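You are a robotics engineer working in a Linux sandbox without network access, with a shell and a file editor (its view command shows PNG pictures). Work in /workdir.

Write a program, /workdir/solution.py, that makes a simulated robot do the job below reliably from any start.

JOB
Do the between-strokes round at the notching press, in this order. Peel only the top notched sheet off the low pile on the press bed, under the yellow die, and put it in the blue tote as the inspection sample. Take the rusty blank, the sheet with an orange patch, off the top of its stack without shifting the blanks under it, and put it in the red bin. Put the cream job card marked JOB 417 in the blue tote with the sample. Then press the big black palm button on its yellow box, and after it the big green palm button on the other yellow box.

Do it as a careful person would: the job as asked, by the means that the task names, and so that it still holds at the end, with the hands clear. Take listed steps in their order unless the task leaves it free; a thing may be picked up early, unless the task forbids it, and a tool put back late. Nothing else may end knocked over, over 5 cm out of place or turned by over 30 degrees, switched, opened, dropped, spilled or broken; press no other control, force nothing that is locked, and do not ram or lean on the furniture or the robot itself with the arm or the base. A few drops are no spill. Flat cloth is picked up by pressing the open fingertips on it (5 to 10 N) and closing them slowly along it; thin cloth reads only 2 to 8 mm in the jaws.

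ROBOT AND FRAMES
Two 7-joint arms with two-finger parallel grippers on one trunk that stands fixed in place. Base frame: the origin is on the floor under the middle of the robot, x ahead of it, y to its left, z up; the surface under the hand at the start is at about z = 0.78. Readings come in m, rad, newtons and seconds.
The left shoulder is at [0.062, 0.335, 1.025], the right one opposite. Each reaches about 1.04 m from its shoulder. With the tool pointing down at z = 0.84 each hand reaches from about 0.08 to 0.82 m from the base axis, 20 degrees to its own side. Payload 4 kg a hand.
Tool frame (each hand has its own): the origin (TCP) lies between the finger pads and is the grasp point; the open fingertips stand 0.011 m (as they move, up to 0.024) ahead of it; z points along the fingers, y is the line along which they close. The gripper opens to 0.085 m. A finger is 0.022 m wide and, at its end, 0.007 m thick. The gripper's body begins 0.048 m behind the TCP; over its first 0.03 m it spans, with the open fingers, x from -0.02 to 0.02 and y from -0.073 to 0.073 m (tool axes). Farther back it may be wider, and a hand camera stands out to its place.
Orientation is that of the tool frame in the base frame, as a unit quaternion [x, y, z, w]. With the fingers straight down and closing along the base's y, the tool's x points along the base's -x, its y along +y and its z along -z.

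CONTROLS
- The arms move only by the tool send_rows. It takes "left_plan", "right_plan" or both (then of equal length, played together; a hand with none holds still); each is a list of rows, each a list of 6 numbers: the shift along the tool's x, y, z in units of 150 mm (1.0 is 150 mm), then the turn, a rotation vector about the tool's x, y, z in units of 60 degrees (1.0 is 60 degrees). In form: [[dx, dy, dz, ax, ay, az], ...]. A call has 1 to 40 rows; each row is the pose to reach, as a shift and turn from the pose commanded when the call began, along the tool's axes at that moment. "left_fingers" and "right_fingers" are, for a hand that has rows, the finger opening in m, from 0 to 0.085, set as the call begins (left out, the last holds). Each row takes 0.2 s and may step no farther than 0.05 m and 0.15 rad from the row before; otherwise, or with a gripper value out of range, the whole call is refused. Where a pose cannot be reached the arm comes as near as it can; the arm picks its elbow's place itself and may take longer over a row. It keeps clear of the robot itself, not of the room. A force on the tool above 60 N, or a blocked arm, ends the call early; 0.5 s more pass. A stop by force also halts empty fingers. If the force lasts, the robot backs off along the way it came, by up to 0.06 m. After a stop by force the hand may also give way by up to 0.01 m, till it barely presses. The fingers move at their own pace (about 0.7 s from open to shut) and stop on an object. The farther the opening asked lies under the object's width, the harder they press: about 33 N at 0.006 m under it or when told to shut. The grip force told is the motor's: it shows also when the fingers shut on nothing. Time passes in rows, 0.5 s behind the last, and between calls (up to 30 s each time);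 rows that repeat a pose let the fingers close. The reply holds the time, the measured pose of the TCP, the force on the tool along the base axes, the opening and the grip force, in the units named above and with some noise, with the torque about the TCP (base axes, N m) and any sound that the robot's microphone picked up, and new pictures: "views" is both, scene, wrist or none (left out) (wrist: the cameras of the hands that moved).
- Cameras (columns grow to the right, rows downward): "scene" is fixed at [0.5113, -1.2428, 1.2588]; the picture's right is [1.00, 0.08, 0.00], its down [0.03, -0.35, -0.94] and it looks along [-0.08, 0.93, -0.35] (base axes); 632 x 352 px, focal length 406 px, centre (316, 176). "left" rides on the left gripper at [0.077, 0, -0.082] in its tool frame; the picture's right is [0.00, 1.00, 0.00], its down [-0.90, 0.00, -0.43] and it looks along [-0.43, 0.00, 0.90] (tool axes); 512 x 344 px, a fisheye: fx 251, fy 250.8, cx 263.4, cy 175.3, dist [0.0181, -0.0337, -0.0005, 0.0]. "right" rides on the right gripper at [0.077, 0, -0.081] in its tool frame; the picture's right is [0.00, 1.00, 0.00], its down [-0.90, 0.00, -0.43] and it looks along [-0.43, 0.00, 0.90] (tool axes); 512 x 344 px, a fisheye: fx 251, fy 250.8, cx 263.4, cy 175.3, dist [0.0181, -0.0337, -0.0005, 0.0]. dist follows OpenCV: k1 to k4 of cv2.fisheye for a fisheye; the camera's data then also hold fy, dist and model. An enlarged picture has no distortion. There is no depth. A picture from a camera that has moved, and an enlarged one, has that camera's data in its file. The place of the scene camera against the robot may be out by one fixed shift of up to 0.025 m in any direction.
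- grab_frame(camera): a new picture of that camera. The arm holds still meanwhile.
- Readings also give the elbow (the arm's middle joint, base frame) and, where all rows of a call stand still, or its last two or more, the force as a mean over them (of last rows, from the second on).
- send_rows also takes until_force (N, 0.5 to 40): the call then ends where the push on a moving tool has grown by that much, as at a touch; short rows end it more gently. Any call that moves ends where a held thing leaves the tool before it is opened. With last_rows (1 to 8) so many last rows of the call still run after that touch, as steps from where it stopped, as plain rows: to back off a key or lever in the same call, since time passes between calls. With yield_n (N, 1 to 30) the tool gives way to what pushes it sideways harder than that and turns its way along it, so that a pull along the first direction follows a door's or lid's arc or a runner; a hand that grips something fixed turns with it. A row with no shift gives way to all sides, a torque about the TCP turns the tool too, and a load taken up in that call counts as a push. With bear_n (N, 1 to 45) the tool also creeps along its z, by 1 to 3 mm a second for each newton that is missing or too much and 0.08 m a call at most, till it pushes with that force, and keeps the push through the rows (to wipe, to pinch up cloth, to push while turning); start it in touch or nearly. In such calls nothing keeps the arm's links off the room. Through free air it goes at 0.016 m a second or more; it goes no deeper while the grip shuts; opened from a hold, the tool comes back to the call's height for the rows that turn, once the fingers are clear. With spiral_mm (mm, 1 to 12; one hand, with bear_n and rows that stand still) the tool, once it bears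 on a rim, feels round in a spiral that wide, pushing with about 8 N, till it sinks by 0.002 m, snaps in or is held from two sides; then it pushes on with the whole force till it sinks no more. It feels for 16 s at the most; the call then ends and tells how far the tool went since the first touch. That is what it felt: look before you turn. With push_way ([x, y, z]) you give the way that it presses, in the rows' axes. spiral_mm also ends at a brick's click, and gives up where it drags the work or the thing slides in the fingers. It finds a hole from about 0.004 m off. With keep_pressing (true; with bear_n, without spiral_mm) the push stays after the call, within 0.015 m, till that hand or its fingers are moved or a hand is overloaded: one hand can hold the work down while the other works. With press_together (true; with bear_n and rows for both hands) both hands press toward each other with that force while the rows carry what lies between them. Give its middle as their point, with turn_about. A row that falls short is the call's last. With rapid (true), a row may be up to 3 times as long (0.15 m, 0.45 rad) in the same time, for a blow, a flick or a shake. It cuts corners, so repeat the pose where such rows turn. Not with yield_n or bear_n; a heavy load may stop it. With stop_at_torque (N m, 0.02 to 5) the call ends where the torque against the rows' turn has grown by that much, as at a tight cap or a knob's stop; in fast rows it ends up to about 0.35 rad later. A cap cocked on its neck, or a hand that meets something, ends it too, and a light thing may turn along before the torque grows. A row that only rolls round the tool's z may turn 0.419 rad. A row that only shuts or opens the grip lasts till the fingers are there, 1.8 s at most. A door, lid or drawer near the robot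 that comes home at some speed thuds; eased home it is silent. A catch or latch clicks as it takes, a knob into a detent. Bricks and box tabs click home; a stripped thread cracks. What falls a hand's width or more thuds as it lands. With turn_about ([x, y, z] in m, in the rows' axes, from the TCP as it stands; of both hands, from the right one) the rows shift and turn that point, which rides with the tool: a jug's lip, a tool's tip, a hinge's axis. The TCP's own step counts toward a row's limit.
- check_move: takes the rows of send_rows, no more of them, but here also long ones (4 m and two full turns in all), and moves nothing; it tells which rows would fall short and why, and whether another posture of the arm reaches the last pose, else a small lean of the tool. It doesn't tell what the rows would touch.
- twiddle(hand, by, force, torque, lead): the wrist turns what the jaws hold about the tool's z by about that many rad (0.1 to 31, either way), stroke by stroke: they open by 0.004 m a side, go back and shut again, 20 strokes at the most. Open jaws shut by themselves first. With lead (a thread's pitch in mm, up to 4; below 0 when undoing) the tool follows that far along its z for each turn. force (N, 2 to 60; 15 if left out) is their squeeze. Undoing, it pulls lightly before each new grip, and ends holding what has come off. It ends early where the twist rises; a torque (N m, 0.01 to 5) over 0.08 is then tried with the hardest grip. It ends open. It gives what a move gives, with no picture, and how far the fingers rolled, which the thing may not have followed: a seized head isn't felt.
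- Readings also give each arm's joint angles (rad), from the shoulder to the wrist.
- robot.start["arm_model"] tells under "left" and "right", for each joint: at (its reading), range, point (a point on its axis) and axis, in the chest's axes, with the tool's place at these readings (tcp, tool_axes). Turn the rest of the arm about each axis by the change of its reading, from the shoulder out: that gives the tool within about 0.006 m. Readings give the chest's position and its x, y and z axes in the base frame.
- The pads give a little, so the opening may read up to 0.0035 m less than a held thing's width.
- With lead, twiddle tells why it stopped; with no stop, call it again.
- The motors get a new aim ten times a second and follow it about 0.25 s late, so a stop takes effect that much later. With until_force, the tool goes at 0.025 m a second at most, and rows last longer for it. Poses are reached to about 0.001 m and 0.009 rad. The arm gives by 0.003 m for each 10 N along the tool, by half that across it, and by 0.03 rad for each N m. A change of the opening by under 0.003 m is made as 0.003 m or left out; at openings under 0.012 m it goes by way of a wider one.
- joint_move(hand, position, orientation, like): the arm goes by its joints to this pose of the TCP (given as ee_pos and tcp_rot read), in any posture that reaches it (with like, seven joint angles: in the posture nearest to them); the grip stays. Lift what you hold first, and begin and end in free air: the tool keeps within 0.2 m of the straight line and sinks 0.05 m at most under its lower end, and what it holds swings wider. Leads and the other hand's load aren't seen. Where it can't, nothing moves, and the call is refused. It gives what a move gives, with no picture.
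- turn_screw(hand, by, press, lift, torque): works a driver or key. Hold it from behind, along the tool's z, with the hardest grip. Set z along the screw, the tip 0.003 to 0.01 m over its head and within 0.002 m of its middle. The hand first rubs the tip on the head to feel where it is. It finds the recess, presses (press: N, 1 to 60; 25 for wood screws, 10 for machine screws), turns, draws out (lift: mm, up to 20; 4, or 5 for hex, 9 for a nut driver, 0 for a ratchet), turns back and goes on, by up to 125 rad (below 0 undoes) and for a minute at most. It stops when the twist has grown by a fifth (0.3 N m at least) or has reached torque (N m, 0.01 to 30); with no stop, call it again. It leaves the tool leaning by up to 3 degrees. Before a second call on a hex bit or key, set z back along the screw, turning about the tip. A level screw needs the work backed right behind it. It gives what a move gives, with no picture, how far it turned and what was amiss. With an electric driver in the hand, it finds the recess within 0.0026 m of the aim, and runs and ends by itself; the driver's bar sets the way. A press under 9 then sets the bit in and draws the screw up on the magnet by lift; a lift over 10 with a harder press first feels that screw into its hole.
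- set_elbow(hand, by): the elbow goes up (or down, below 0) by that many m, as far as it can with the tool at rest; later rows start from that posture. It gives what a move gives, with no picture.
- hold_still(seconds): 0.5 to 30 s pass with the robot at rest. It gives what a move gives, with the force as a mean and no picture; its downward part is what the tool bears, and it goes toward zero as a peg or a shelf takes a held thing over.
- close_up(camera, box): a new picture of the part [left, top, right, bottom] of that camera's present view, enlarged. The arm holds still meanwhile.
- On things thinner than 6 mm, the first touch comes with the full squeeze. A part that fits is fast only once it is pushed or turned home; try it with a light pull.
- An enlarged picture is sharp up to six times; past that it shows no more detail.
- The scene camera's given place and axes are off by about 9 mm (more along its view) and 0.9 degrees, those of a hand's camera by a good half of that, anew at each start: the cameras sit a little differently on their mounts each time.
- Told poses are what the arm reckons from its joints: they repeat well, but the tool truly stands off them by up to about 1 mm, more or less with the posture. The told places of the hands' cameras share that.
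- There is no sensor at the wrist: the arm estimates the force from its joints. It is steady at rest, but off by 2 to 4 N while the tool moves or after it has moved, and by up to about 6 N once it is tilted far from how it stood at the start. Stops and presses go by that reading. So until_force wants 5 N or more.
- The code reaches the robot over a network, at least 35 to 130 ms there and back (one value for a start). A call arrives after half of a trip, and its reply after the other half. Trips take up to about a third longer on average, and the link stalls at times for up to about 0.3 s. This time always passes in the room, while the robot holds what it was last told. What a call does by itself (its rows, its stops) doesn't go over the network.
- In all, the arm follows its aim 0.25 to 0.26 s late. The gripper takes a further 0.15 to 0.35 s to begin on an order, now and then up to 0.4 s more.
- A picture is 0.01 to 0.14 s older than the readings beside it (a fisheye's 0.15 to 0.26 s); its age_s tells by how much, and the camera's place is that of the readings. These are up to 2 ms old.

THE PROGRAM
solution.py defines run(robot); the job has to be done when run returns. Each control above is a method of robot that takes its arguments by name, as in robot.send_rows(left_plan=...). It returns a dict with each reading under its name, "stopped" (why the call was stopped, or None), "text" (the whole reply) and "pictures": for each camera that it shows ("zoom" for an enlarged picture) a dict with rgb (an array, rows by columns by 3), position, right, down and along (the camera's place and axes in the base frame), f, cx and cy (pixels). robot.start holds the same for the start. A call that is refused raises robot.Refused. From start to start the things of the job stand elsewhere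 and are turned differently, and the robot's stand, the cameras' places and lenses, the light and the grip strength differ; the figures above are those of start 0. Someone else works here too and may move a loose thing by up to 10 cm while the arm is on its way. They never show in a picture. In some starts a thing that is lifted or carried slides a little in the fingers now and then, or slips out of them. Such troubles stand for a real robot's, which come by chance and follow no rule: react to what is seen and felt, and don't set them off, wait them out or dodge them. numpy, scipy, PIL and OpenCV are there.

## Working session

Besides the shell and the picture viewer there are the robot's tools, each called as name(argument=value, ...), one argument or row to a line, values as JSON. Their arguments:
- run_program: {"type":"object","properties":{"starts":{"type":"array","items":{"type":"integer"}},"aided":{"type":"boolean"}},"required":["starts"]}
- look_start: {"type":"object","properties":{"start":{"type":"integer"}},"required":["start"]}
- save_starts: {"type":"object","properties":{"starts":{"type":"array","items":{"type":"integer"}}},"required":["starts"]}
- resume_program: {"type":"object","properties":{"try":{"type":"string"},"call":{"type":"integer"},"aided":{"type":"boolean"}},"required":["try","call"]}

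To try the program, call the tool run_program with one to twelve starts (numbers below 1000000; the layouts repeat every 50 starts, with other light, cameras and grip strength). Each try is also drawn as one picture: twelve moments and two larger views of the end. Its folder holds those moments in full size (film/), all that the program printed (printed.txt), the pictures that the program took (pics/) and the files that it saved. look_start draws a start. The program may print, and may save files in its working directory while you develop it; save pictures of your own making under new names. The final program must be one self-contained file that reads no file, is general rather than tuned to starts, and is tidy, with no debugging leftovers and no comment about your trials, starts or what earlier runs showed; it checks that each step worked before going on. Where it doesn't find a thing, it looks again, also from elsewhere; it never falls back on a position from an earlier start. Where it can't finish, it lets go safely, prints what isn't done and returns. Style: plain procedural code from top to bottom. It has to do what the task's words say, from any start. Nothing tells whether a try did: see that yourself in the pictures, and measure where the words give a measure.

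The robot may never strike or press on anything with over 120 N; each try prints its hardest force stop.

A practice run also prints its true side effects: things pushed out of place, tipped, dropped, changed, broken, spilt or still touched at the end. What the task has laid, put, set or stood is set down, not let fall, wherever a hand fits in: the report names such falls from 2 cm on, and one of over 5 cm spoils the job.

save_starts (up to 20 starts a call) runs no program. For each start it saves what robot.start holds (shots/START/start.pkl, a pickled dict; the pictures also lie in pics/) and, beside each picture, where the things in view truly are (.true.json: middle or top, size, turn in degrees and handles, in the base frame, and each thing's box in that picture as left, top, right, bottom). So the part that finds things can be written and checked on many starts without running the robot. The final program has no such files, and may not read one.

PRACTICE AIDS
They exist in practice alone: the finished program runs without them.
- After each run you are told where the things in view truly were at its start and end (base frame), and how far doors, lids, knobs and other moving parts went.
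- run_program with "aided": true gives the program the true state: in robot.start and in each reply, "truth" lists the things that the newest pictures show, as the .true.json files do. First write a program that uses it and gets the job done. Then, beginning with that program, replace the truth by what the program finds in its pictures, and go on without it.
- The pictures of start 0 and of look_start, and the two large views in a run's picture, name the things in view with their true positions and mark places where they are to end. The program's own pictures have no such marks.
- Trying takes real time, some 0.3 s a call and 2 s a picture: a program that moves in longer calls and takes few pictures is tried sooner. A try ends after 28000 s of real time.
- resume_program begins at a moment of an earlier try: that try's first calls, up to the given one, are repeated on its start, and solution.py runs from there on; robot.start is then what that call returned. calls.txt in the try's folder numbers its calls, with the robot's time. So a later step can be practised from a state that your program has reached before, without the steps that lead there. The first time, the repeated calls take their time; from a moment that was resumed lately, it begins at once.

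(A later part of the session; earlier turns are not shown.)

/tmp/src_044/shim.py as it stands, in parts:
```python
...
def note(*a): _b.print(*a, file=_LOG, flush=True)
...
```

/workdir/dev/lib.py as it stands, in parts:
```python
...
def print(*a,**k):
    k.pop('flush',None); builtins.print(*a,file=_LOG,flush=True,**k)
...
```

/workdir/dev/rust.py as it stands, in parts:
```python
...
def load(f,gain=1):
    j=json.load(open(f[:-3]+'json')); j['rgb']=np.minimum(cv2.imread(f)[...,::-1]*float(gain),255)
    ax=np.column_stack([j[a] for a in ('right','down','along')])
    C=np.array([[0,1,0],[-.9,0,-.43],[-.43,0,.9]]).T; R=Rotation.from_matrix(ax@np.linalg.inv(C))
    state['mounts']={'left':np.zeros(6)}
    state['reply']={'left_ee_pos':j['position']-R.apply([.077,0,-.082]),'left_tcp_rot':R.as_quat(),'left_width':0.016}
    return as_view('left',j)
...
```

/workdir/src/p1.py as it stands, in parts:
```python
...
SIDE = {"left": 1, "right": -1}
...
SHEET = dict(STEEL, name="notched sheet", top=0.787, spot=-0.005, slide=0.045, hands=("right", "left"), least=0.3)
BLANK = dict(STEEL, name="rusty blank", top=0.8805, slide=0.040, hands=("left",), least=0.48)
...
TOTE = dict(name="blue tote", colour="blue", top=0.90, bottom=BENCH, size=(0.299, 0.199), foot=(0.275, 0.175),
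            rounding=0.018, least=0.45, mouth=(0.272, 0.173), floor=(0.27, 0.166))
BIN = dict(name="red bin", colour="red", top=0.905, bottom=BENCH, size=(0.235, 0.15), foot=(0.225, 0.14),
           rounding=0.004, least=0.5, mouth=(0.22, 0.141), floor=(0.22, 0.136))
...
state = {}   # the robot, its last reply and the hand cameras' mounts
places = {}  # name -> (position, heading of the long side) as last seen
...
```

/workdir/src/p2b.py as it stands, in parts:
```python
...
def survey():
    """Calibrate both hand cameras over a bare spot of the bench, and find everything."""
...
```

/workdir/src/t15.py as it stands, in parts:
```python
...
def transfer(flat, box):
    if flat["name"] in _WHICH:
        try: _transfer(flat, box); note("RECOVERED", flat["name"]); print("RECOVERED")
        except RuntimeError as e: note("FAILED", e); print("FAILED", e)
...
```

```bash
cd /workdir; sed -n 420,560p src/p3.py; cat src/shim.py; cat dev/lg.sh; ls dev; cat dev/mc.py; cat dev/eg.py
```

```text
    lift = lower(hand, way[4], 0.033, 0.006)
    send(hand, [tool(hand)], fingers=0.016, settle=3)
    move(hand, [raised(pose, max(lift, 0)) for pose in way[5:]], step=0.015)
    move(hand, way[:1])


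def carry(flat, grip, box, options):
    """Lift the held flat clear and set it down in the box; tells whether it stayed in the jaws until there."""
    hand, grip["carried off"] = grip["hand"], True
    for _ in range(3):
        try:
            rise(hand, -heading(grip["angle"]) * (0.02 if flat is SHEET else 0))
            set_down(hand, hover(grip, box, options))
            return True
        except RuntimeError:
            note("TROUBLE", _sys.exc_info()[1])
            if not holding(hand):
                at, angle = places[box["name"]]
                inside = np.all(np.abs((tool(hand)[0] - at) @ turned(UP, angle))[:2] < np.divide(box["mouth"], 2))
                grip["carried off"] = np.linalg.norm(tool(hand)[0] - grip["home"]) > 0.18
                rise(hand)
                return inside
    raise RuntimeError(f"the {flat['name']} could not be set down")


def seen_in(hand, flat, box):
    """Look for the flat in the box, from elsewhere too if need be."""
    if lies_in(look(hand), flat, box):
        return True
    for pitch in (70, 100):
        travel(hand, [(places[box["name"]][0] + 0.2 * UP, camera_up(0, pitch))])
        if lies_in(look(hand), flat, box):
            return True
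    return False


def transfer(thing, box):
    """Take the flat thing, and only that, set it down in the box and see that it lies there."""
    flat, grip = thing, approach(thing, box)
    grip["home"], grip["angle"], _, _ = facing(flat, grip["angle"])
    for _ in range(5):
        state["grip"] = grip
        if draw_out(flat, grip):
            options = plan_placings(grip, box)
            if pinch_up(flat, grip) and carry(flat, grip, box, options) and seen_in(grip["hand"], thing, box):
                return
        if not find_again(flat, grip):
            flat = fallen(thing)
            grip = fetch(grip["hand"], flat, box)
            if not find_again(flat, grip):
                break
    raise RuntimeError(f"the {flat['name']} slipped and could not be taken again")


# ---------------------------------------------------------------- the palm buttons

def button_poses(colour):
    """Poses to look at the button and to touch it with the shut fingers, turned clear of the boxes."""
    top = places[colour][0] * [1, 1, 0] + (BUTTON_TOP + tip_ahead(0)) * UP
    angle = max((0, 30, -30, 60, -60, 90, -90), key=lambda angle: min(
        clearance([(top - 0.008 * UP, camera_up(angle, 90))], 0, target=colour), 0.02))
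    return (top - 0.02 * heading(angle) + 0.12 * UP, camera_up(angle, 90)), (top, camera_up(angle, 90))


def push_home(hand, top):
    """Press down in small steps until the button has clicked and sinks no more; tells whether it clicked."""
    aim = raised(top, 0.006)
    move(hand, [raised(top, 0.05), aim], fingers=0, settle=4)
    idle = state["reply"][hand + "_wrist_force"][2]
    clicked = False
    for depth in np.arange(0.002, 0.028, 0.003):
        height = tool(hand)[0][2]
        stopped = send(hand, [raised(top, -depth)], start=aim)
        aim = raised(top, -depth)
        clicked = clicked or "click" in state["reply"]["text"]
        force = state["reply"][hand + "_wrist_force"][2] - idle
        if stopped or force > 45 or clicked and force > 10 and height - tool(hand)[0][2] < 0.001:
            break
    send(hand, [raised(top, 0.03)], step=0.02, start=None if stopped else aim)
    return clicked


def press_button(colour):
    hand = "left" if places[colour][0][1] > 0 else "right"
    use_only(hand)
    for _ in range(3):
        view, top = button_poses(colour)
        travel(hand, [overhead(hand, view), view, top])
        move(hand, [view], fingers=0.085)
        if colour not in locate([look(hand)], (TOTE, BIN, BUTTON_BOX)):
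            search(colour, BUTTON_BOX, [hand])
        elif push_home(hand, button_poses(colour)[1]):
            rise(hand)
            return
    raise RuntimeError(f"the {colour} palm button did not click")


# ---------------------------------------------------------------- the round

def let_go():
    """Lay whatever a hand still holds on the bare bench, and take both hands up."""
    for hand in SIDE:
        rise(hand)
        if holding(hand) and "grip" in state:
            spot = dict(name=hand + " spot", top=BENCH + 0.04, floor=(0.22, 0.22))
            for _, held, quarter, tilt in plan_placings(state["grip"], spot)[:1]:
                way = placing_way(held, spot, quarter, tilt)
                travel(hand, way)
                set_down(hand, way)


def run(robot):
    state.clear()
    places.clear()
    state.update(robot=robot, reply=robot.start, mounts={hand: np.zeros(6) for hand in SIDE})
    steps = [("the notched sheet into the blue tote", transfer, SHEET, TOTE),
             ("the rusty blank into the red bin", transfer, BLANK, BIN),
             ("the job card into the blue tote", transfer, CARD, TOTE),
             ("pressing the black palm button", press_button, "black"),
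             ("pressing the green palm button", press_button, "green")]
    try:
        survey()
        while steps:
            _, action, *things = steps[0]
            action(*things)
            del steps[0]
        print("The round is done.")
    except (RuntimeError, robot.Refused) as trouble:
        note("FAILED", trouble)
        print(f"Stopped: {trouble}. Not done: {'; '.join(step[0] for step in steps)}.")
        try:
            let_go()
        except (RuntimeError, robot.Refused) as further:
            print(f"The hands could not be cleared: {further}.")


import builtins as _b, json as _json, sys as _sys
np.set_printoptions(precision=4, suppress=True, linewidth=200)
_LOG = open("log.txt", "w")
def note(*a): _b.print(*a, file=_LOG, flush=True)
_call = call
_N = [0]; _TRUTH = {}; _LAST = {}; _SEEN = {}
def call(control, **a):
    f = _sys._getframe(1); chain = []
    while f and f.f_code.co_name != "run": chain.append(f.f_code.co_name); f = f.f_back
    try: r = _call(control, **a)
    except Exception as e:
        note("   REFUSED", control, str(e)[:200]); raise
    _N[0] += 1
    if control == "hold_still": return r
    h = a.get("hand") or a.get("camera") or ("left" if "left_plan" in a else "right")
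    if h not in SIDE: h = "right"
    heard = [l for l in r["text"].split("\n") if l.startswith("heard")]
    note("%3d %5.1f %s %-10s" % (_N[0], r["clock"], h[0], control[:10]), "<".join(chain[:3]), np.array(r[h + "_ee_pos"]), "F", np.array(r[h + "_wrist_force"]), "w", r[h + "_width"], r[h + "_grip_force"],
         np.array(r[h + "_joint angles"]).round(1) if control == "joint_move" else "", (r["stopped"] or "").split(": ")[-1][:28], *heard)
    if "truth" in r and 0.0003 < r[h + "_width"] < 0.005:
        p, R = tool(h); ts = [t for t in r["truth"] if t["name"] in ("job card", "notched sheet", "rusty blank")]
        if ts:
            t = min(ts, key=lambda t: np.linalg.norm(t["centre"] - p)); note("      HELD", t["name"], (R.T @ (t["centre"] - p)).round(3))
    if "truth" in r: _SEEN.update({(t["name"], round(t["centre"][2], 2) if 0 else 0): t for t in sorted(r["truth"], key=lambda t: t["centre"][2])})
    if "truth" in r and control in ("grab_frame", "close_up"):
        _TRUTH[_N[0]] = dict(who=chain[:4], truth=r["truth"]); _json.dump(_TRUTH, open("truth.json", "w"))
        for n in ("dispatch tote", "reject bin", "job card", "notched sheet", "rusty blank", "sanding block"):
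            ts = [t for t in r["truth"] if t["name"] == n]
            if ts:
                t = max(ts, key=lambda t: t["centre"][2])
                if n in _LAST and np.linalg.norm(np.subtract(t["centre"], _LAST[n])) > 0.003: note("      TRUE", n, t["centre"], t["yaw"], "tilt", t["tilt"])
                _LAST[n] = t["centre"]
    return r

_remember = remember
def remember(name, at, angle):
    _remember(name, at, angle)
    t = _SEEN.get(({"blue tote": "dispatch tote", "red bin": "reject bin", "black": "black palm button", "green": "green palm button"}.get(name, name), 0))
    if t: note("      ERR", name, (1000 * (at - t["centre"])[:2]).round(1), round((angle - t.get("yaw", angle) + 45) % 90 - 45, 1))
#!/bin/bash
# usage: lg.sh run from to
sed -n "${2:-1},${3:-999}p" /workdir/runs/$1/log.txt | sed 's/send_rows  send</ /; s/grab_frame/PIC/; s/joint_move swing</J /; s/stopped in row.*force on.*/FORCE/; s/np.float64//g; s/  */ /g; s/\[ /[/g' | cut -c1-190
after.sh
blk.py
coll.py
cp.py
diag.py
e1.py
e10.py
e11.py
e12.py
e13.py
e2.py
e3.py
e4.py
e5.py
e6.py
e7.py
e8.py
e9.py
eg.py
f1058.py
fr.py
ft.py
grid.py
held.sh
kin.py
lg.sh
lib.py
map.py
mc.py
mk.sh
mont.py
near.py
offline.py
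pe.sh
pk.sh
plan.py
resume.py
rust.py
rust2.py
seq.py
sl.py
steps.py
study.py
t4.py
td.sh
under.py
import sys,pickle,types,time
sys.path.insert(0,'/workdir')
from tab import truth
SRC=sys.argv[1]
exec(''.join(open(SRC+'/'+f).read() for f in ['p1.py','p2a.py','p2b.py','p3.py']))
note=lambda *a:None
np.set_printoptions(precision=3,suppress=True)
A=np.array
def setup(s):
    st=pickle.load(open(f'/workdir/shots/{s}/start.pkl','rb')); state.update(robot=types.SimpleNamespace(start=st),reply=dict(st)); places.clear()
    for h in SIDE: state['reply'][h+'_joint angles']=postures(h,[rest_pose(h)])[0][1]
    T=truth(s)
    if not all(n in T for n in ('dispatch tote','reject bin','job card')): return None
    if 'black palm button' in T: b=A(T['black palm button'][0]['centre'])
    elif 'green palm button' in T: b=A(T['green palm button'][0]['centre'])+[0,0.38,0]
    else: return None
    b[2]=0.835
    g=lambda n,z,t=0:(A([*T[n][0]['centre'][:2],z]),T[n][0]['yaw']+t)
    places.update({'black':(b,0),'green':(b-[0,0.38,0],0),'blue tote':g('dispatch tote',0.9),'red bin':g('reject bin',0.905,90),'job card':g('job card',0.812)})
    return b
res={}
for s in range(int(sys.argv[2]),int(sys.argv[3])):
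    b=setup(s)
    if b is None: continue
    rng=np.random.default_rng(s); out=[]
    for thing,box,ymid in ((SHEET,TOTE,-0.18),(SHEET,TOTE,-0.18),(BLANK,BIN,0.2))[:int(sys.argv[4]) if sys.argv[4:] else 3]:
        flat=fallen(thing)
        for _ in range(300):
            p=(A([b[0]+rng.uniform(-0.17,0.0),b[1]+ymid+rng.normal()*0.07,0.782]),90+rng.normal()*20)
            if sweep_gap(flat,p,p)>-0.001: break
        else: out.append('noplace'); continue
        places[flat['name']]=p; t0=time.time()
        try:
            goal,grip=edge_grip(flat,box); stop,drag=next_drag(flat,goal); r='ok' if stop is goal else 'via'
        except RuntimeError as e: r='ROOM' if 'room' in str(e) else 'DRAG'
        res[thing['name'],r]=res.get((thing['name'],r),0)+1
        out.append('%s (%.3f %.3f %.0f) %.0fs'%(r,*(p[0]-b)[:2],p[1],time.time()-t0))
    print(s,' | '.join(out),flush=True)
print(sorted(res.items()))
import sys
args=sys.argv[1:]; sys.argv=['x','src','0','0']
exec(open('/workdir/dev/mc.py').read())
for s in map(int,args):
    b=setup(s)
    if b is None: continue
    out=[]
    for thing,box in ((SHEET,TOTE),(BLANK,BIN)):
      for pitch in (37,40,43,46):
        flat=dict(fallen(thing),pitches=(pitch,)); places[flat['name']]=(b*[1,1,0]+[-0.1,-0.2,0.782],90)
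        try:
            goal,g=edge_grip(flat,box); out.append('%d:%s%d'%(pitch,g['hand'][0],g['length']*1000))
        except RuntimeError: out.append('%d:----'%pitch)
      out.append('|')
    print(s,*out,flush=True)
```

```bash
cd /workdir; ls runs | tail -50; python3 - <<'E'
import pickle,glob
f=sorted(glob.glob('shots/*/start.pkl'))[0]
s=pickle.load(open(f,'rb'))
import json
print(json.dumps(s['arm_model'],indent=0,default=str).replace('\n',''))
E
d=$(ls -d runs/*_start1082); ls $d; cat $d/calls.txt | cut -c1-200 | sed -n 40,110p
```

```text
083_start152
083_start158
083_start164
083_start175
083_start176
084_start151
084_start166
084_start176
084_start183
084_start186
084_start187
085_start166
085_start183
085_start187
086_start150
086_start164
086_start175
086_start176
087_start1061
087_start1062
087_start1063
087_start1064
087_start1065
087_start1066
087_start1067
087_start1068
087_start1069
087_start1070
088_start1071
088_start1072
088_start1073
088_start1074
088_start1075
088_start1076
088_start1077
088_start1078
088_start1091
088_start1092
089_start1078
089_start1091
090_start1079
090_start1080
090_start1081
090_start1082
090_start1083
090_start1084
090_start1085
090_start1086
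090_start1087
090_start1088
{"left": {"at": [0.35308,0.40876,-0.36704,1.20812,0.14382,1.54828,2.44556],"range": [[-3.05433,3.05433],[-2.19911,2.19911],[-3.05433,3.05433],[0.03491,2.53073],[-3.05433,3.05433],[-2.04204,2.04204],[-3.05433,3.05433]],"point": [[0.06,0.33,-0.1284],[0.0619,0.335,0.0],[0.1425,0.3121,0.193],[0.217,0.2783,0.387],[0.3729,0.14,0.3835],[0.4542,0.072,0.3812],[0.4543,0.0718,0.2138]],"axis": [[0.0,0.0,-1.0],[0.3458,0.9383,0.0],[0.373,-0.1375,0.9176],[0.6318,0.7619,-0.1426],[0.7677,-0.6405,-0.0213],[0.6407,0.7678,0.0006],[0.0014,-0.0003,-1.0]],"slides": [false,false,false,false,false,false,false],"tcp": [0.4545,0.0718,0.0717],"tool_axes": [[-1.0,-0.0007,-0.0014],[-0.0007,1.0,-0.0003],[0.0014,-0.0003,-1.0]]},"right": {"at": [1.88199,-0.50388,1.05994,1.54689,0.44942,1.83068,2.38744],"range": [[-3.05433,3.05433],[-2.19911,2.19911],[-3.05433,3.05433],[0.03491,2.53073],[-3.05433,3.05433],[-2.04204,2.04204],[-3.05433,3.05433]],"point": [[0.06,-0.33,-0.1284],[0.0651,-0.3284,0.0],[0.1023,-0.4231,0.1842],[0.1289,-0.5161,0.3711],[0.2709,-0.3741,0.4274],[0.3453,-0.3037,0.4546],[0.3449,-0.3034,0.2871]],"axis": [[0.0,0.0,1.0],[-0.952,-0.3062,0.0],[-0.1479,0.4597,-0.8757],[-0.6994,0.5775,0.4212],[-0.7026,-0.6635,-0.2569],[-0.6869,0.7268,0.0015],[0.0012,-0.001,1.0]],"slides": [false,false,false,false,false,false,false],"tcp": [0.3448,-0.3033,0.1451],"tool_axes": [[-1.0,-0.003,0.0012],[-0.003,1.0,0.001],[-0.0012,0.001,-1.0]]}}
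calls.txt
film
film.png
pics
printed.txt
solution.py
40 86.0 s hold_still
41 86.1 s grab_frame
42 89.6 s send_rows
43 90.7 s hold_still
44 90.8 s grab_frame
45 93.0 s send_rows
46 94.1 s hold_still
47 94.2 s grab_frame
48 100.2 s joint_move
49 133.9 s joint_move
50 135.0 s hold_still
51 135.1 s grab_frame
52 137.9 s send_rows
53 139.0 s hold_still
54 139.1 s grab_frame
55 142.4 s send_rows
56 144.8 s send_rows
57 146.0 s send_rows
58 149.6 s send_rows
59 150.7 s send_rows
60 152.3 s send_rows
61 153.4 s hold_still
62 153.5 s grab_frame
63 156.0 s send_rows
64 158.5 s send_rows
65 159.8 s send_rows
66 161.6 s send_rows
67 162.6 s send_rows
68 164.3 s send_rows
69 165.4 s hold_still
70 165.6 s grab_frame
71 168.0 s send_rows
72 170.4 s send_rows
73 171.6 s send_rows
74 173.0 s send_rows
75 174.2 s send_rows
76 175.8 s send_rows
77 177.0 s hold_still
78 177.1 s grab_frame
79 183.1 s send_rows
80 184.9 s send_rows
81 187.0 s send_rows
82 188.2 s send_rows
83 189.9 s send_rows
84 194.6 s send_rows
85 199.4 s send_rows
86 200.5 s send_rows
87 206.8 s joint_move
88 210.0 s joint_move
89 212.7 s joint_move
90 214.7 s joint_move
91 221.7 s joint_move
92 222.8 s hold_still
93 222.9 s grab_frame
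94 225.7 s send_rows
95 230.1 s send_rows
96 231.9 s send_rows
97 234.9 s send_rows
98 236.7 s send_rows
99 237.7 s send_rows
100 238.9 s hold_still
101 239.0 s grab_frame
102 245.2 s joint_move
103 248.4 s joint_move
104 249.5 s hold_still
105 249.7 s grab_frame
106 251.6 s send_rows
107 252.8 s hold_still
108 252.9 s grab_frame
109 255.6 s send_rows
110 258.2 s send_rows
```

```bash
cd /workdir; for s in 357 369 375 383; do echo == $s; grep -n "GRIP\|PUT\|joint_move\|REFUSED" runs/078_start$s/log.txt | sed 's/joints_to<//g; s/F \[[^]]*\]//; s/  */ /g; s/np.float64//g' | cut -c1-170; done
```

```text
== 357
2: 2 11.4 l joint_move look_from<survey [0.4699 0.2199 1.1703] w 0.016 0.1 [ 0.4 -0.1 0. 1.6 0.2 1.1 -0.4] 
4: 5 16.4 l joint_move look_from<survey [0.4402 0.5201 1.1701] w 0.016 0.0 [-0.5 0.1 0.2 1.4 -0.2 1.4 0.6] 
6: 8 22.2 l joint_move travel<survey [0.4531 0.7005 1.1299] w 0.016 0.0 [-0.6 0.6 0.4 0.8 -0.2 1.8 -0.5] 
17: 24 46.0 l joint_move travel<survey [0.2504 0.6598 1.1803] w 0.016 0.1 [-1. 0. 0.1 1.4 -0. 1.5 0. ] 
21: 27 64.5 r joint_move look_from<survey [ 0.47 -0.2197 1.1702] w 0.0163 0.0 [ 0.4 -0.1 -0. 1.6 0.2 1.1 -0.4] 
23: 30 69.5 r joint_move look_from<survey [ 0.44 -0.5205 1.1701] w 0.0163 0.0 [-0.4 0.1 0.2 1.4 -0.2 1.4 0.6] 
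25: 33 73.9 r joint_move travel<survey [ 0.4592 -0.1405 1.1298] w 0.0163 0.0 [ 0.2 0.3 -0.3 1.2 0.1 1.6 0.9] 
36: 49 97.2 r joint_move travel<survey [ 0.2498 -0.6601 1.1799] w 0.0163 0.0 [-0.5 0. 0.6 1.4 -0. 1.5 0. ] 
52:GRIP ['right', 10, 40, 1, 0, 0.0] 3.8897695840695494
53: 50 130.7 r joint_move travel<approach [ 0.5498 -0.1185 1.1297] w 0.0163 0.0 [-0.2 0.3 -0.9 1.4 0.4 1.2 -0.5] 
96:PUT 1 62 True [2.62, 2.82, 3.75, 3.95, 4.18, 5.03]
97: 80 187.9 r joint_move travel<hover [ 0.3539 -0.7121 1.2219] w 0.0009 26.1 [-0.5 0. 0.6 1.4 2.9 -1.2 -1.5] 
99: REFUSED joint_move it found no way there; nothing moved
100: REFUSED joint_move it found no way there; nothing moved
101: 81 191.3 r joint_move joints_to [ 0.5706 -0.6811 1.4405] w 0.0009 26.0 [-0.4 0. 0.4 1.4 2.2 -0.4 -1.5] 
103: REFUSED joint_move it found no way there; nothing moved
104: 82 193.3 r joint_move joints_to [ 0.5752 -0.6874 1.5108] w 0.0009 26.2 [-0.3 0. 0.4 1.4 1.8 -0.1 -1.5] 
106: 83 195.1 r joint_move joints_to [ 0.5508 -0.7018 1.4997] w 0.0009 26.2 [-0.2 -0. 0.3 1.5 1.5 0.3 -1.5] 
108: 84 201.6 r joint_move travel [ 0.3068 -0.3141 1.1699] w 0.0009 26.4 [ 0.1 -0. 0. 1.5 0. 1.8 -1.4] 
125:GRIP ['left', 0, 37, 1, 0, -0.037] 4.2356207931929015
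126: 94 225.2 r joint_move travel<use_only [ 0.2501 -0.6604 1.1797] w 0.016 0.0 [-0.5 0. 0.6 1.4 -0. 1.5 0. ] 
127: 95 228.2 l joint_move travel<approach [0.5501 0.333 1.13 ] w 0.016 0.0 [-0.2 0.2 -0.2 1.5 0. 1.1 -0. ] 
164:PUT 3 78 True [2.15, 2.91, 3.11, 3.2, 3.2, 3.86, 3.89, 4.09]
165: REFUSED joint_move it found no way there; nothing moved
166: REFUSED joint_move it found no way there; nothing moved
167:124 279.7 l joint_move joints_to [0.6604 0.3067 1.2761] w 0.0009 27.2 [-1. 0.2 -1.3 1.6 -2.1 -0.6 0.5] 
169: REFUSED joint_move it found no way there; nothing moved
170:125 281.5 l joint_move joints_to [0.6866 0.2298 1.355 ] w 0.0009 26.6 [-0.8 0.1 -1.1 1.6 -1.7 -0.2 0.1] 
172:126 283.2 l joint_move joints_to [0.6611 0.1349 1.3786] w 0.0009 26.4 [-0.6 0.1 -0.9 1.6 -1.4 0.1 -0.2] 
174: REFUSED joint_move it found no way there; nothing moved
175: REFUSED joint_move it found no way there; nothing moved
176:127 285.1 l joint_move joints_to [0.6004 0.0699 1.3412] w 0.0009 26.1 [-0.5 0. -0.8 1.6 -1. 0.5 -0.6] 
178:128 286.8 l joint_move joints_to [0.5289 0.0751 1.2654] w 0.0009 26.2 [-0.5 -0. -0.7 1.6 -0.7 0.8 -0.9] 
180:129 289.9 l joint_move joints_to [0.3713 0.2825 1.1703] w 0.0009 26.3 [ 0.1 -0.1 -0.1 1.6 -0. 1.5 -1.6] 
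185:132 296.3 l joint_move look_from<search [0.3199 0.3198 1.1698] w 0.0009 26.5 [ 0.1 -0.3 0. 1.7 0. 1.5 -0.1] 
192:135 302.8 l joint_move travel<hover [0.3725 0.2827 1.1703] w 0.0009 26.3 [ 0.1 -0.1 -0.1 1.6 -0. 1.5 -1.5] 
206:GRIP ['right', (179.78275663785183), 46, -1, 0, 0.0] 4.090175482503218
207:144 329.4 l joint_move travel<use_only [0.2501 0.6599 1.1802] w 0.016 0.1 [-0.5 0. 0.6 1.4 -0. 1.5 0. ] 
208:145 336.2 r joint_move travel<approach [0.3835 0.0191 1.1298] w 0.016 0.0 [ 0.2 0.2 -0.8 1.5 0.2 1.1 2.1] 
245:PUT 1 62 True [2.55, 2.66, 3.03, 3.58, 3.8, 4.22, 5.3, 5.47, 5.58, 6.28]
246:172 384.3 r joint_move travel<hover [ 0.2986 -0.3167 1.1698] w 0.0024 28.1 [ 0.2 -0.1 0.1 1.5 0. 1.8 1.7] 
263:182 406.6 r joint_move travel<use_only [ 0.2503 -0.66 1.1802] w 0.016 0.1 [-0.5 0. 0.6 1.4 -0. 1.5 0. ] 
264:183 410.1 l joint_move travel<press_button [0.5142 0.0807 1.1298] w 0.016 0.1 [ 0.5 0.2 -0. 1.4 0. 1.1 -0.5] 
279:196 429.1 l joint_move travel<use_only [0.2493 0.6597 1.1805] w 0.0 21.4 [-0.5 0. 0.6 1.4 -0. 1.5 0. ] 
280:197 431.4 r joint_move travel<press_button [ 0.5143 -0.2992 1.1293] w 0.016 0.1 [ 0.1 0.1 0. 1.6 0. 1.1 -0.1] 
== 369
2: 2 11.0 l joint_move look_from<survey [0.4703 0.22 1.1704] w 0.016 0.2 [ 0.4 -0.1 0. 1.6 0.2 1.1 -0.4] 
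4: 5 16.1 l joint_move look_from<survey [0.4399 0.5203 1.1701] w 0.016 0.1 [-0.4 0.1 0.2 1.4 -0.2 1.4 0.6] 
6: 8 22.1 l joint_move travel<survey [0.4498 0.7003 1.1298] w 0.016 0.1 [-0.6 0.6 0.4 0.8 -0.2 1.8 -0.5] 
17: 24 47.1 l joint_move travel<survey [0.2498 0.6601 1.1806] w 0.016 0.1 [-1. 0. 0.1 1.4 -0. 1.5 0. ] 
20: 26 63.2 r joint_move look_from<survey [ 0.4704 -0.2205 1.1696] w 0.0156 0.1 [ 0.4 -0.1 -0. 1.6 0.2 1.1 -0.4] 
22: 29 68.3 r joint_move look_from<survey [ 0.4404 -0.5205 1.1701] w 0.0156 0.0 [-0.4 0.1 0.2 1.4 -0.2 1.4 0.6] 
24: 32 72.8 r joint_move travel<survey [ 0.4588 -0.1423 1.1304] w 0.0156 0.1 [ 0.2 0.3 -0.3 1.2 0.1 1.6 0.9] 
35: 48 97.0 r joint_move travel<survey [ 0.2499 -0.6599 1.1799] w 0.0156 0.0 [-0.5 0. 0.6 1.4 -0. 1.5 0. ] 
51:GRIP ['right', 8, 40, 1, 0, 0.0] 2.84706082199293
52: 49 128.9 r joint_move travel<approach [ 0.5498 -0.1181 1.1303] w 0.0156 0.1 [-0.1 0.3 -0.7 1.4 0.3 1.1 -0.4] 
80:PUT 1 62 True [1.87, 1.99, 2.32, 2.52, 3.27, 3.47, 6.39, 6.5]
81: 70 175.7 r joint_move travel<hover [ 0.3155 -0.7423 1.2192] w 0.0009 33.0 [-0.3 0. 0.7 1.4 3. -1.2 -1.7] 
83: REFUSED joint_move it found no way there; nothing moved
84: REFUSED joint_move it found no way there; nothing moved
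85: 71 178.8 r joint_move joints_to [ 0.528 -0.7291 1.4169] w 0.0009 33.5 [-0.3 0. 0.6 1.4 2.3 -0.5 -1.1] 
87: REFUSED joint_move it found no way there; nothing moved
88: 72 180.8 r joint_move joints_to [ 0.5325 -0.7408 1.4985] w 0.0009 32.9 [-0.2 0. 0.6 1.5 2. -0.1 -0.9] 
90: 73 182.6 r joint_move joints_to [ 0.4989 -0.7647 1.5127] w 0.0009 33.6 [-0.2 -0. 0.5 1.5 1.6 0.2 -0.6] 
92: REFUSED joint_move it found no way there; nothing moved
93: REFUSED joint_move it found no way there; nothing moved
94: 74 184.6 r joint_move joints_to [ 0.4609 -0.7732 1.4505] w 0.0009 33.3 [-0.1 -0. 0.4 1.5 1.2 0.6 -0.4] 
96: 75 186.5 r joint_move joints_to [ 0.4316 -0.7288 1.3403] w 0.0009 33.1 [-0.1 -0. 0.4 1.5 0.9 0.9 -0.1] 
98: 76 189.6 r joint_move joints_to [ 0.3569 -0.4602 1.1697] w 0.0009 33.7 [-0.2 -0. 0.1 1.5 0.2 1.6 0.4] 
115:GRIP ['left', 0, 37, 1, 0, -0.037] 4.638963506926604
116: 86 212.5 r joint_move travel<use_only [ 0.2502 -0.6602 1.1801] w 0.016 0.0 [-0.7 0. 0.4 1.4 -0. 1.5 0. ] 
117: 87 215.7 l joint_move travel<approach [0.5498 0.3328 1.1303] w 0.016 0.0 [-0.1 0.2 -0.1 1.5 0. 1.1 -0. ] 
145:PUT 3 78 True [2.54, 2.75, 2.8, 2.95, 2.95, 3.15, 4.09, 4.29]
146: REFUSED joint_move it found no way there; nothing moved
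147: REFUSED joint_move it found no way there; nothing moved
148:109 260.2 l joint_move joints_to [0.6729 0.1754 1.3146] w 0.0009 33.1 [-0.7 0.3 -1.3 1.5 -2. -0.6 0.2] 
150: REFUSED joint_move it found no way there; nothing moved
151:110 262.4 l joint_move joints_to [0.6583 0.028 1.4056] w 0.0009 33.4 [-0.4 0.3 -1.1 1.5 -1.6 -0.2 -0.3] 
153:111 264.6 l joint_move joints_to [ 0.5606 -0.1184 1.4256] w 0.0009 32.9 [-0.2 0.3 -1. 1.4 -1.3 0.2 -0.8] 
155:112 271.4 l joint_move travel [ 0.3046 -0.0275 1.17 ] w 0.0009 33.4 [ 0.9 0.2 -0.3 1.2 0.2 1.6 -2.7] 
172:GRIP ['right', (180.24902096991693), 46, -1, 0, 0.0] 3.5429857408342462
173:122 303.0 l joint_move travel<use_only [0.2498 0.6602 1.1799] w 0.016 0.1 [-0.5 0. 0.6 1.4 -0. 1.5 0. ] 
174:123 311.9 r joint_move travel<approach [ 0.3831 -0.2068 1.1301] w 0.016 0.0 [ 0.1 -0.1 -0.2 1.7 -0. 1.3 2.8] 
243:PUT 3 62 True [2.26, 2.54, 3.01, 3.17, 3.27, 3.4, 3.41, 3.59, 4.29, 4.38, 4.67, 5.02]
244:173 393.2 r joint_move travel<hover [ 0.3467 -0.4096 1.1698] w 0.0024 35.3 [-0.2 0. 0.3 1.5 -0.2 1.8 0.6] 
262:183 413.1 r joint_move travel<use_only [ 0.2498 -0.6597 1.1801] w 0.016 0.0 [-0.6 0. 0.5 1.4 -0. 1.5 0. ] 
263:184 416.7 l joint_move travel<press_button [0.5136 0.0798 1.13 ] w 0.016 0.1 [ 0.5 0.2 0. 1.4 0. 1.1 -0.5] 
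275:195 434.9 l joint_move travel<use_only [0.2493 0.6599 1.1801] w 0.0 32.9 [-0.6 0. 0.5 1.4 -0. 1.5 0. ] 
276:196 437.6 r joint_move travel<press_button [ 0.5137 -0.298 1.13 ] w 0.016 0.1 [-0. 0.1 -0.1 1.6 0. 1.1 -0.1] 
== 375
2: 2 11.0 l joint_move look_from<survey [0.4694 0.2207 1.1701] w 0.0159 0.0 [ 0.4 -0.1 -0. 1.6 0.2 1.1 -0.4] 
4: 5 16.0 l joint_move look_from<survey [0.4404 0.52 1.1701] w 0.0159 0.1 [-0.4 0.1 0.2 1.4 -0.2 1.4 0.6] 
6: 8 21.9 l joint_move travel<survey [0.4592 0.7006 1.1298] w 0.0159 0.0 [-0.6 0.6 0.4 0.8 -0.2 1.8 -0.5] 
17: 24 46.0 l joint_move travel<survey [0.2499 0.6599 1.1797] w 0.0159 0.0 [-1. 0. 0.1 1.4 -0. 1.5 0. ] 
20: 26 62.7 r joint_move look_from<survey [ 0.4703 -0.2201 1.1701] w 0.0159 0.1 [ 0.4 -0.1 0. 1.6 0.2 1.1 -0.4] 
22: 29 67.7 r joint_move look_from<survey [ 0.4402 -0.5203 1.1698] w 0.0159 0.1 [-0.4 0.1 0.2 1.4 -0.2 1.4 0.6] 
24: 32 74.6 r joint_move travel<survey [ 0.4134 -0.699 1.1302] w 0.0159 0.0 [-1. 0.5 -0.3 0.9 0.1 1.7 2.1] 
36: 49 95.2 r joint_move travel<survey [ 0.2496 -0.6597 1.18 ] w 0.0159 0.1 [-0.7 0. 0.4 1.4 -0. 1.5 0. ] 
52:GRIP ['right', 8, 40, -1, 0, 0.0] 3.0354814756417325
53: 50 127.9 r joint_move travel<approach [ 0.5499 -0.1668 1.1298] w 0.0159 0.0 [ 0.8 0.2 0.6 1.4 -0.2 1.1 -0. ] 
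94:PUT 3 62 True [1.86, 2.03, 2.72, 2.92, 3.09, 3.29, 5.26, 5.36]
95: REFUSED joint_move it found no way there; nothing moved
96: REFUSED joint_move it found no way there; nothing moved
97: 79 182.1 r joint_move joints_to [ 0.6644 -0.1652 1.2741] w 0.0009 18.7 [-0.5 0.2 -1. 1.6 -2.1 -0.5 0.7] 
99: REFUSED joint_move it found no way there; nothing moved
100: 80 184.0 r joint_move joints_to [ 0.6762 -0.1104 1.3539] w 0.0009 18.7 [-0.3 0.1 -0.8 1.6 -1.7 -0.2 0.5] 
102: 81 185.7 r joint_move joints_to [ 0.6397 -0.0506 1.3795] w 0.0009 19.0 [-0.2 0.1 -0.6 1.6 -1.5 0.2 0.5] 
104: 82 191.7 r joint_move travel [ 0.3451 -0.2983 1.1703] w 0.0009 19.1 [ 0.5 -0.1 0.5 1.6 -0.1 1.6 -0.3] 
123:GRIP ['left', 0, 37, -1, 0, -0.037] 3.6288619813932703
124: 93 214.6 r joint_move travel<use_only [ 0.2497 -0.66 1.1798] w 0.0159 0.0 [-0.7 0. 0.4 1.4 -0. 1.5 0. ] 
125: 94 218.0 l joint_move travel<approach [0.5495 0.2835 1.1303] w 0.0159 0.0 [-0.2 0.2 -0.4 1.5 0.1 1.1 -0.2] 
151:PUT 3 70 True [1.99, 2.19, 2.65, 2.85, 3.4, 3.74, 3.94, 4.81]
152:115 261.2 l joint_move travel<hover [0.3998 0.1033 1.1695] w 0.0009 18.6 [ 0.6 0.2 -0.1 1.3 0.2 1.6 0.4] 
169:GRIP ['right', (180.3232069001633), 46, -1, 0, 0.0] 3.839845690648938
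170:125 290.7 l joint_move travel<use_only [0.2499 0.6599 1.1804] w 0.0159 0.1 [-0.5 0. 0.5 1.4 -0. 1.5 0. ] 
171:126 298.6 r joint_move travel<approach [ 0.4271 -0.0906 1.1302] w 0.0159 0.2 [ 0. 0.1 -0.6 1.6 0.1 1.2 2.5] 
207:PUT 3 62 True [2.33, 2.69, 2.73, 3.15, 3.17, 3.45, 3.53, 4.43, 4.81, 4.99, 5.74, 6.42]
208:152 345.9 r joint_move travel<hover [ 0.3463 -0.2916 1.1702] w 0.0023 20.3 [-0.1 -0.1 -0. 1.6 -0.2 1.6 -0.2] 
226:162 364.8 r joint_move travel<use_only [ 0.2493 -0.6603 1.1801] w 0.0159 0.1 [-0.9 0. 0.1 1.4 -0. 1.5 0. ] 
227:163 368.2 l joint_move travel<press_button [0.5157 0.0285 1.1304] w 0.0159 0.0 [ 0.5 0.3 -0.2 1.4 0.1 1.1 -0.6] 
242:175 386.8 l joint_move travel<use_only [0.2497 0.6598 1.1792] w 0.0 19.2 [-0.6 0. 0.5 1.4 -0. 1.5 0. ] 
243:176 389.8 r joint_move travel<press_button [ 0.5152 -0.3516 1.1305] w 0.0159 0.1 [-0.2 0.1 -0.1 1.6 0. 1.2 0. ] 
== 383
2: 2 11.4 l joint_move look_from<survey [0.4702 0.22 1.1699] w 0.0165 0.1 [ 0.5 -0.1 0.1 1.6 0.2 1.1 -0.4] 
4: 5 16.7 l joint_move look_from<survey [0.4404 0.5204 1.1698] w 0.0165 0.1 [-0.4 0.1 0.2 1.4 -0.2 1.4 0.6] 
6: 8 22.7 l joint_move travel<survey [0.457 0.7 1.1294] w 0.0165 0.1 [-0.6 0.6 0.4 0.8 -0.2 1.8 -0.5] 
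17: 24 48.0 l joint_move travel<survey [0.25 0.66 1.1799] w 0.0165 0.0 [-1. 0. 0.1 1.4 -0. 1.5 0. ] 
21: 27 66.7 r joint_move look_from<survey [ 0.4701 -0.2197 1.1695] w 0.0159 0.0 [ 0.3 -0.1 -0. 1.6 0.2 1.1 -0.4] 
23: 30 71.8 r joint_move look_from<survey [ 0.4397 -0.5205 1.1699] w 0.0159 0.1 [-0.4 0.1 0.2 1.5 -0.2 1.4 0.6] 
25: 33 78.5 r joint_move travel<survey [ 0.4214 -0.621 1.1299] w 0.0159 0.1 [-0.9 0.4 -0.3 1.1 0.1 1.6 2. ] 
36: 49 99.6 r joint_move travel<survey [ 0.2497 -0.6603 1.18 ] w 0.0159 0.1 [-0.6 0. 0.4 1.4 -0. 1.5 0. ] 
52:GRIP ['right', 8, 40, 1, 0, 0.0] 3.7170401211311566
53: 50 133.4 r joint_move travel<approach [ 0.5502 -0.1166 1.1297] w 0.0159 0.0 [-0.1 0.3 -0.7 1.4 0.3 1.1 -0.5] 
83:PUT 1 62 True [2.62, 2.82, 3.4, 3.7, 3.9, 4.31]
84: 72 181.8 r joint_move travel<hover [ 0.3188 -0.7432 1.2207] w 0.0009 17.7 [-0.6 0. 0.5 1.4 3. -1.2 -1.7] 
86: REFUSED joint_move it found no way there; nothing moved
87: REFUSED joint_move it found no way there; nothing moved
88: 73 185.1 r joint_move joints_to [ 0.4532 -0.8118 1.4245] w 0.0009 17.8 [-0.6 0. 0.5 1.4 2.3 -0.5 -1.3] 
90: REFUSED joint_move it found no way there; nothing moved
91: 74 187.2 r joint_move joints_to [ 0.4076 -0.8618 1.5064] w 0.0009 18.0 [-0.6 0. 0.5 1.4 1.8 -0.2 -1. ] 
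93: 75 189.2 r joint_move joints_to [ 0.3178 -0.906 1.5194] w 0.0009 18.4 [-0.6 0. 0.5 1.4 1.5 0.2 -0.8] 
95: 76 195.0 r joint_move travel [ 0.2497 -0.6595 1.1801] w 0.0009 18.3 [-0.7 0. 0.4 1.4 -0. 1.5 0. ] 
97: 77 201.0 r joint_move travel<hover [ 0.3138 -0.2655 1.1705] w 0.0009 17.8 [ 0. 0. -0.2 1.5 -0. 1.8 -1.8] 
114:GRIP ['left', 0, 37, 1, 0, -0.037] 4.67723075001417
115: 87 226.3 r joint_move travel<use_only [ 0.2495 -0.6601 1.1797] w 0.0159 0.0 [-0.6 0. 0.5 1.4 -0. 1.5 0. ] 
116: 88 229.3 l joint_move travel<approach [0.5501 0.3322 1.1297] w 0.0165 0.0 [-0.1 0.2 -0.2 1.5 0. 1.1 -0. ] 
144:PUT 1 70 True [2.66, 2.86, 2.87, 3.61, 3.81, 4.08, 4.91, 5.76]
145: REFUSED joint_move it found no way there; nothing moved
146: REFUSED joint_move it found no way there; nothing moved
147:110 273.6 l joint_move joints_to [0.6651 0.3722 1.2877] w 0.0009 17.8 [-1.1 0.2 -1.3 1.6 -2.1 -0.5 1.1] 
149: REFUSED joint_move it found no way there; nothing moved
150:111 275.7 l joint_move joints_to [0.6958 0.3263 1.3665] w 0.0009 17.4 [-1. 0.1 -1.1 1.6 -1.7 -0.1 1. ] 
152:112 277.6 l joint_move joints_to [0.6794 0.2558 1.3845] w 0.0009 18.2 [-0.8 0.1 -0.8 1.6 -1.5 0.3 1. ] 
154:113 283.7 l joint_move travel [0.2789 0.3813 1.1698] w 0.0009 17.8 [-0.3 -0.1 0. 1.6 -0.1 1.8 0.9] 
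171:GRIP ['right', (180.63614690948097), 46, -1, -20, 0.0] 4.386515020258556
172:123 315.8 l joint_move travel<use_only [0.2499 0.66 1.1801] w 0.0159 0.0 [-0.7 0. 0.4 1.4 -0. 1.5 0. ] 
173:124 322.7 r joint_move travel<approach [0.3841 0.0597 1.1299] w 0.0159 0.1 [ 0.4 0.2 -0.6 1.4 0.2 1.1 2.1] 
207:PUT 1 62 True [2.4, 4.36, 5.35]
208:150 371.6 r joint_move travel<hover [ 0.3092 -0.2583 1.1703] w 0.0023 19.6 [ 0.2 -0. 0.3 1.6 -0.3 1.8 1.6] 
225:160 392.6 r joint_move travel<use_only [ 0.2501 -0.6598 1.1801] w 0.0159 0.0 [-0.4 0. 0.7 1.4 -0. 1.5 0. ] 
226:161 396.6 l joint_move travel<press_button [0.5144 0.0784 1.1302] w 0.0159 0.0 [ 0.5 0.2 -0. 1.4 0. 1.1 -0.5] 
240:173 415.5 l joint_move travel<use_only [0.2498 0.6606 1.1805] w 0.0 20.2 [-0.5 0. 0.6 1.4 -0. 1.5 0. ] 
241:174 418.2 r joint_move travel<press_button [ 0.5148 -0.3016 1.1298] w 0.0159 0.1 [ 0.2 0.1 0.1 1.6 -0. 1.1 -0. ] 
```

```bash
cd /workdir; python3 - <<'E'
import pickle,glob
f=sorted(glob.glob('shots/*/start.pkl'))[0]
s=pickle.load(open(f,'rb'))
print(s.keys())
print(s['text'][:3000])
E
grep -rn "check_move" src/*.py dev/*.py | head; ls shots | wc -l
```

```text
dict_keys(['stopped', 'text', 'clock', 'left_ee_pos', 'left_tcp_rot', 'left_wrist_force', 'left_ft_torque', 'left_width', 'left_grip_force', 'left_joint angles', 'left_elbow', 'right_ee_pos', 'right_tcp_rot', 'right_wrist_force', 'right_ft_torque', 'right_width', 'right_grip_force', 'right_joint angles', 'right_elbow', 'chest position', 'chest axes', 'pictures', 'arm_model'])
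clock: 0.0
left_ee_pos: [0.4546, 0.0719, 1.0966]
left_tcp_rot: [0.0, 1.0, 0.0, 0.001]
left_wrist_force: [0.0, 0.0, 0.0]
left_ft_torque: [0.0, 0.0, 0.0]
left_width: 0.0852
left_grip_force: 0.0
left_joint angles: [0.353, 0.408, -0.367, 1.208, 0.143, 1.548, 2.445]
left_elbow: [0.2171, 0.278, 1.412]
right_ee_pos: [0.3448, -0.3032, 1.1699]
right_tcp_rot: [-0.002, 1.0, 0.001, -0.001]
right_wrist_force: [0.0, 0.0, 0.0]
right_ft_torque: [0.0, 0.0, 0.0]
right_width: 0.0852
right_grip_force: 0.0
right_joint angles: [1.881, -0.504, 1.059, 1.546, 0.449, 1.831, 2.388]
right_elbow: [0.1291, -0.516, 1.3962]
chest position: [-0.0, 0.0001, 1.025]
chest axes: [[1.0, -0.0002, 0.0], [0.0002, 1.0, 0.0], [0.0, 0.0, 1.0]]
dev/e10.py:14:    print(robot.check_move(right_plan=rel(*pose(h),seq[1:]+[(c-0.07*u,pitched(u,th,roll))])))
51
```

```bash
cd /workdir; sed -i 's/np.array(r\[h + "_joint angles"\]).round(1) if control == "joint_move" else ""/np.array(r[h + "_joint angles"]).round(2) if control in ("joint_move", "send_rows") else ""/' src/shim.py; cat src/t15.py; cat src/t13.py; cat > src/t16.py <<'E'

def run(robot):
    state.clear(); places.clear()
    state.update(robot=robot, reply=robot.start, mounts={hand: np.zeros(6) for hand in SIDE})
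    try:
        survey()
        transfer(SHEET, TOTE)
        transfer(BLANK, BIN)
        print("both done")
    except (RuntimeError, robot.Refused) as trouble:
        note("FAILED", trouble); print("FAILED", trouble)
E
dev/mk.sh dev t16.py; cat src/p2b.py | sed -n 215,331p
```

```text
_DROPPED = set(); _carry = carry; _transfer = transfer
def carry(flat, grip, box, options):
    """practice only: open the jaws over the bench"""
    if flat["name"] in _DROPPED: return _carry(flat, grip, box, options)
    _DROPPED.add(flat["name"]); hand = grip["hand"]; grip["carried off"] = True
    rise(hand, -heading(grip["angle"]) * (0.02 if flat is SHEET else 0))
    if flat is BLANK:
        p, R = tool(hand)
        send(hand, [(np.array([places["black"][0][0] - 0.12, places["black"][0][1] - 0.12, p[2]]), R)])
    send(hand, [tool(hand)], fingers=0.012, settle=3)
    send(hand, [tool(hand)], fingers=0, settle=3)
    note("DROP", flat["name"], tool(hand)[0])
    return False
def transfer(flat, box):
    if flat["name"] in _WHICH:
        try: _transfer(flat, box); note("RECOVERED", flat["name"]); print("RECOVERED")
        except RuntimeError as e: note("FAILED", e); print("FAILED", e)
def press_button(colour): pass
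_transfer = transfer
def transfer(flat, box):
    if flat is SHEET:
        try: _transfer(flat, box); note("RECOVERED", flat["name"])
        except RuntimeError as e: note("FAILED", e); print("FAILED", e)
def press_button(colour): pass
def find_by_rust(view, home, angle):
    """Measure the blank around its rust patch, first by what juts out beyond the outline of its stack."""
    name, grid = BLANK["name"], level_grid(home - 0.02 * heading(angle), angle, (0.15, 0.17), 0.002)
    raw = cv2.GaussianBlur(sample(view, view["raw"], grid), (0, 0), 1)
    tint = raw[..., 0] - raw[..., 2]
    patch = grid[(raw[..., 0] > 110) & (tint > np.median(tint) + 16)]
    if len(patch) < 20:
        return False
    rust, beyond = np.median(patch, axis=0), masked(view, home, angle, np.add(BLANK["size"][::-1], 0.012))
    for part, ends, turn in ((beyond, BOTH, 90), (view, NEAR, 12), (view, FAR, 12)):
        remember(name, rust, angle + 90)
        if find_flat(part, BLANK, angle, ends, 0.016, turn):
            along, across, _ = np.abs((rust - places[name][0]) @ turned(UP, places[name][1]))
            if along < 0.018 and across < 0.009:
                return True
    return False


def find_astray(view, flat, grip):
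    """Measure the flat where it lies out of place on its support."""
    name, home, angle = flat["name"], grip["home"], grip["angle"]
    if flat is BLANK and brightness(view, home) < 252:
        return find_by_rust(view, home, angle)
    if flat is SHEET or flat is BLANK:
        # If it was carried off, an edge no farther out than the foot of its pile belongs to another sheet.
        remember(name, home - 0.03 * heading(angle), angle + 90)
        return find_flat(view, flat, angle, NEAR) and (not grip.get("carried off")
                                                       or np.linalg.norm(places[name][0] - home) > 0.028)
    contrasts, *place = fit_edges(view, home, 0, flat["size"], (1, 1, 1, 1), 0.07, range(-90, 90, 3))
    remember(name, *place)
    return np.sort(contrasts)[1] > 2.5 and find_flat(view, flat, angle, BOTH, 0.015)


def follow_cork(view, grip):
    """Take the card's home from its light block, which may have shifted, if enough of that shows beside the card."""
    at, angle = places[CARD["name"]]
    for quality, centre, side in blocks_in(masked(view, at, angle, np.add(CARD["size"], 0.006)), CORK):
        if quality > 0.3 and np.linalg.norm(centre - at) < 0.06:
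            note("CORK", quality, centre - grip["home"], (side - grip["angle"] + 45) % 90 - 45)
            grip["home"] = np.r_[centre[:2], CARD["top"]]
            grip["angle"] += (side - grip["angle"] + 45) % 90 - 45


def lies_in(view, flat, box):
    """Whether the view shows the flat in the box.

    It is told from glare by its sharp outline, and the card from the sheet by its print or its tinted edge.
    """
    at, angle = places[box["name"]]
    grid = level_grid(at * [1, 1, 0] + (BENCH + 0.005) * UP, angle, box["floor"], 0.002)
    rgb, near = cv2.GaussianBlur(sample(view, view["rgb"], grid), (0, 0), 1.5), np.ones((5, 5))
    clear = sample(view, view["clear"], grid) > 0.99
    pale = (coloured(rgb, "pale") & clear).astype(np.uint8)
    outline = (pale > cv2.erode(pale, None)) & (cv2.erode(clear.astype(np.uint8), near) > 0)
    if not outline.any() or np.median(cv2.morphologyEx(rgb.min(axis=2), cv2.MORPH_GRADIENT, near)[outline]) < 32:
        return False
    if flat is CARD:
        raw = sample(view, view["raw"], grid)
        ink = cv2.morphologyEx(raw.mean(axis=2), cv2.MORPH_BLACKHAT, near)
        edge = cv2.morphologyEx(cv2.GaussianBlur(raw[..., 0] - raw[..., 2], (0, 0), 1), cv2.MORPH_GRADIENT, near)
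        inner, innermost = [cv2.erode(pale, near, iterations=count, borderValue=0) > 0 for count in (2, 3)]
        note("IN BOX card", np.sum(ink[inner] > 25), np.sum(edge[innermost] > 10))
        return np.sum(ink[inner] > 25) > 20 or np.sum(edge[innermost] > 10) > 100
    note("IN BOX", cv2.erode(pale, near).sum() * 0.002 ** 2 / np.prod(flat["size"]))
    return cv2.erode(pale, near).sum() * 0.002 ** 2 > 0.18 * np.prod(flat["size"])


# ---------------------------------------------------------------- looking around

def look_from(hand, outlook):
    """The view from there, or from where the hand is if it finds no way there."""
    x, y, z, angle, pitch = outlook
    rise(hand)
    for joints in route(hand, [(np.array([x, y * SIDE[hand], z]), camera_up(angle * SIDE[hand], pitch))]):
        joints_to(hand, joints)
    return look(hand)


def search(name, thing, hands):
    """Look from one place after another, first near where it last was, until a view shows the thing; returns that."""
    tries = list(itertools.product(hands, OUTLOOKS))
    if name in places:
        x, y, _ = places[name][0]
        nearby = [(hand, (np.clip(x - 0.05, 0.28, 0.55), y * SIDE[hand], 1.17, 0, 80)) for hand in hands]
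        tries = [(hand, outlook) for hand, outlook in nearby if outlook[1] > -0.2][:1] + tries
    for hand, outlook in tries:
        use_only(hand)
        view = look_from(hand, outlook)
        if name in locate([view], [thing]):
            return view
    raise RuntimeError(f"the {name} {'palm button ' * (thing is BUTTON_BOX)}was not found")


def survey():
    """Calibrate both hand cameras over a bare spot of the bench, and find everything."""
    views = {hand: [as_view(hand, state["robot"].start["pictures"][hand])] for hand in SIDE}
    for hand in SIDE:
        send(hand, [tool(hand)], fingers=0.016)
        views[hand] += [look_from(hand, outlook) for outlook in OUTLOOKS[:2]]
        spot = bare_spot(hand, views[hand])
        places[hand + " spot"] = spot, 90
        poses = [(spot + height * UP, camera_up(angle, 90))
                 for height, angle in ((0.35, 80), (0.17, 80), (0.17, 0), (0.17, -80), (0.35, -80))]
        travel(hand, poses)
        for pose in poses:
            move(hand, [pose])
            views[hand].append(look(hand))
        travel(hand, [rest_pose(hand)])
        if calibrate(hand, views[hand]) < 40:
            print(f"The {hand} camera could be calibrated only roughly.")
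    views = [remounted(view, state["mounts"][hand]) for hand in SIDE for view in views[hand]]
    for name, thing in (("black", BUTTON_BOX), ("green", BUTTON_BOX),
                        *((thing["name"], thing) for thing in (TOTE, BIN, CARD, BLANK, SHEET))):
        if name not in places and name not in locate(views, [thing]):
            search(name, thing, SIDE)
```

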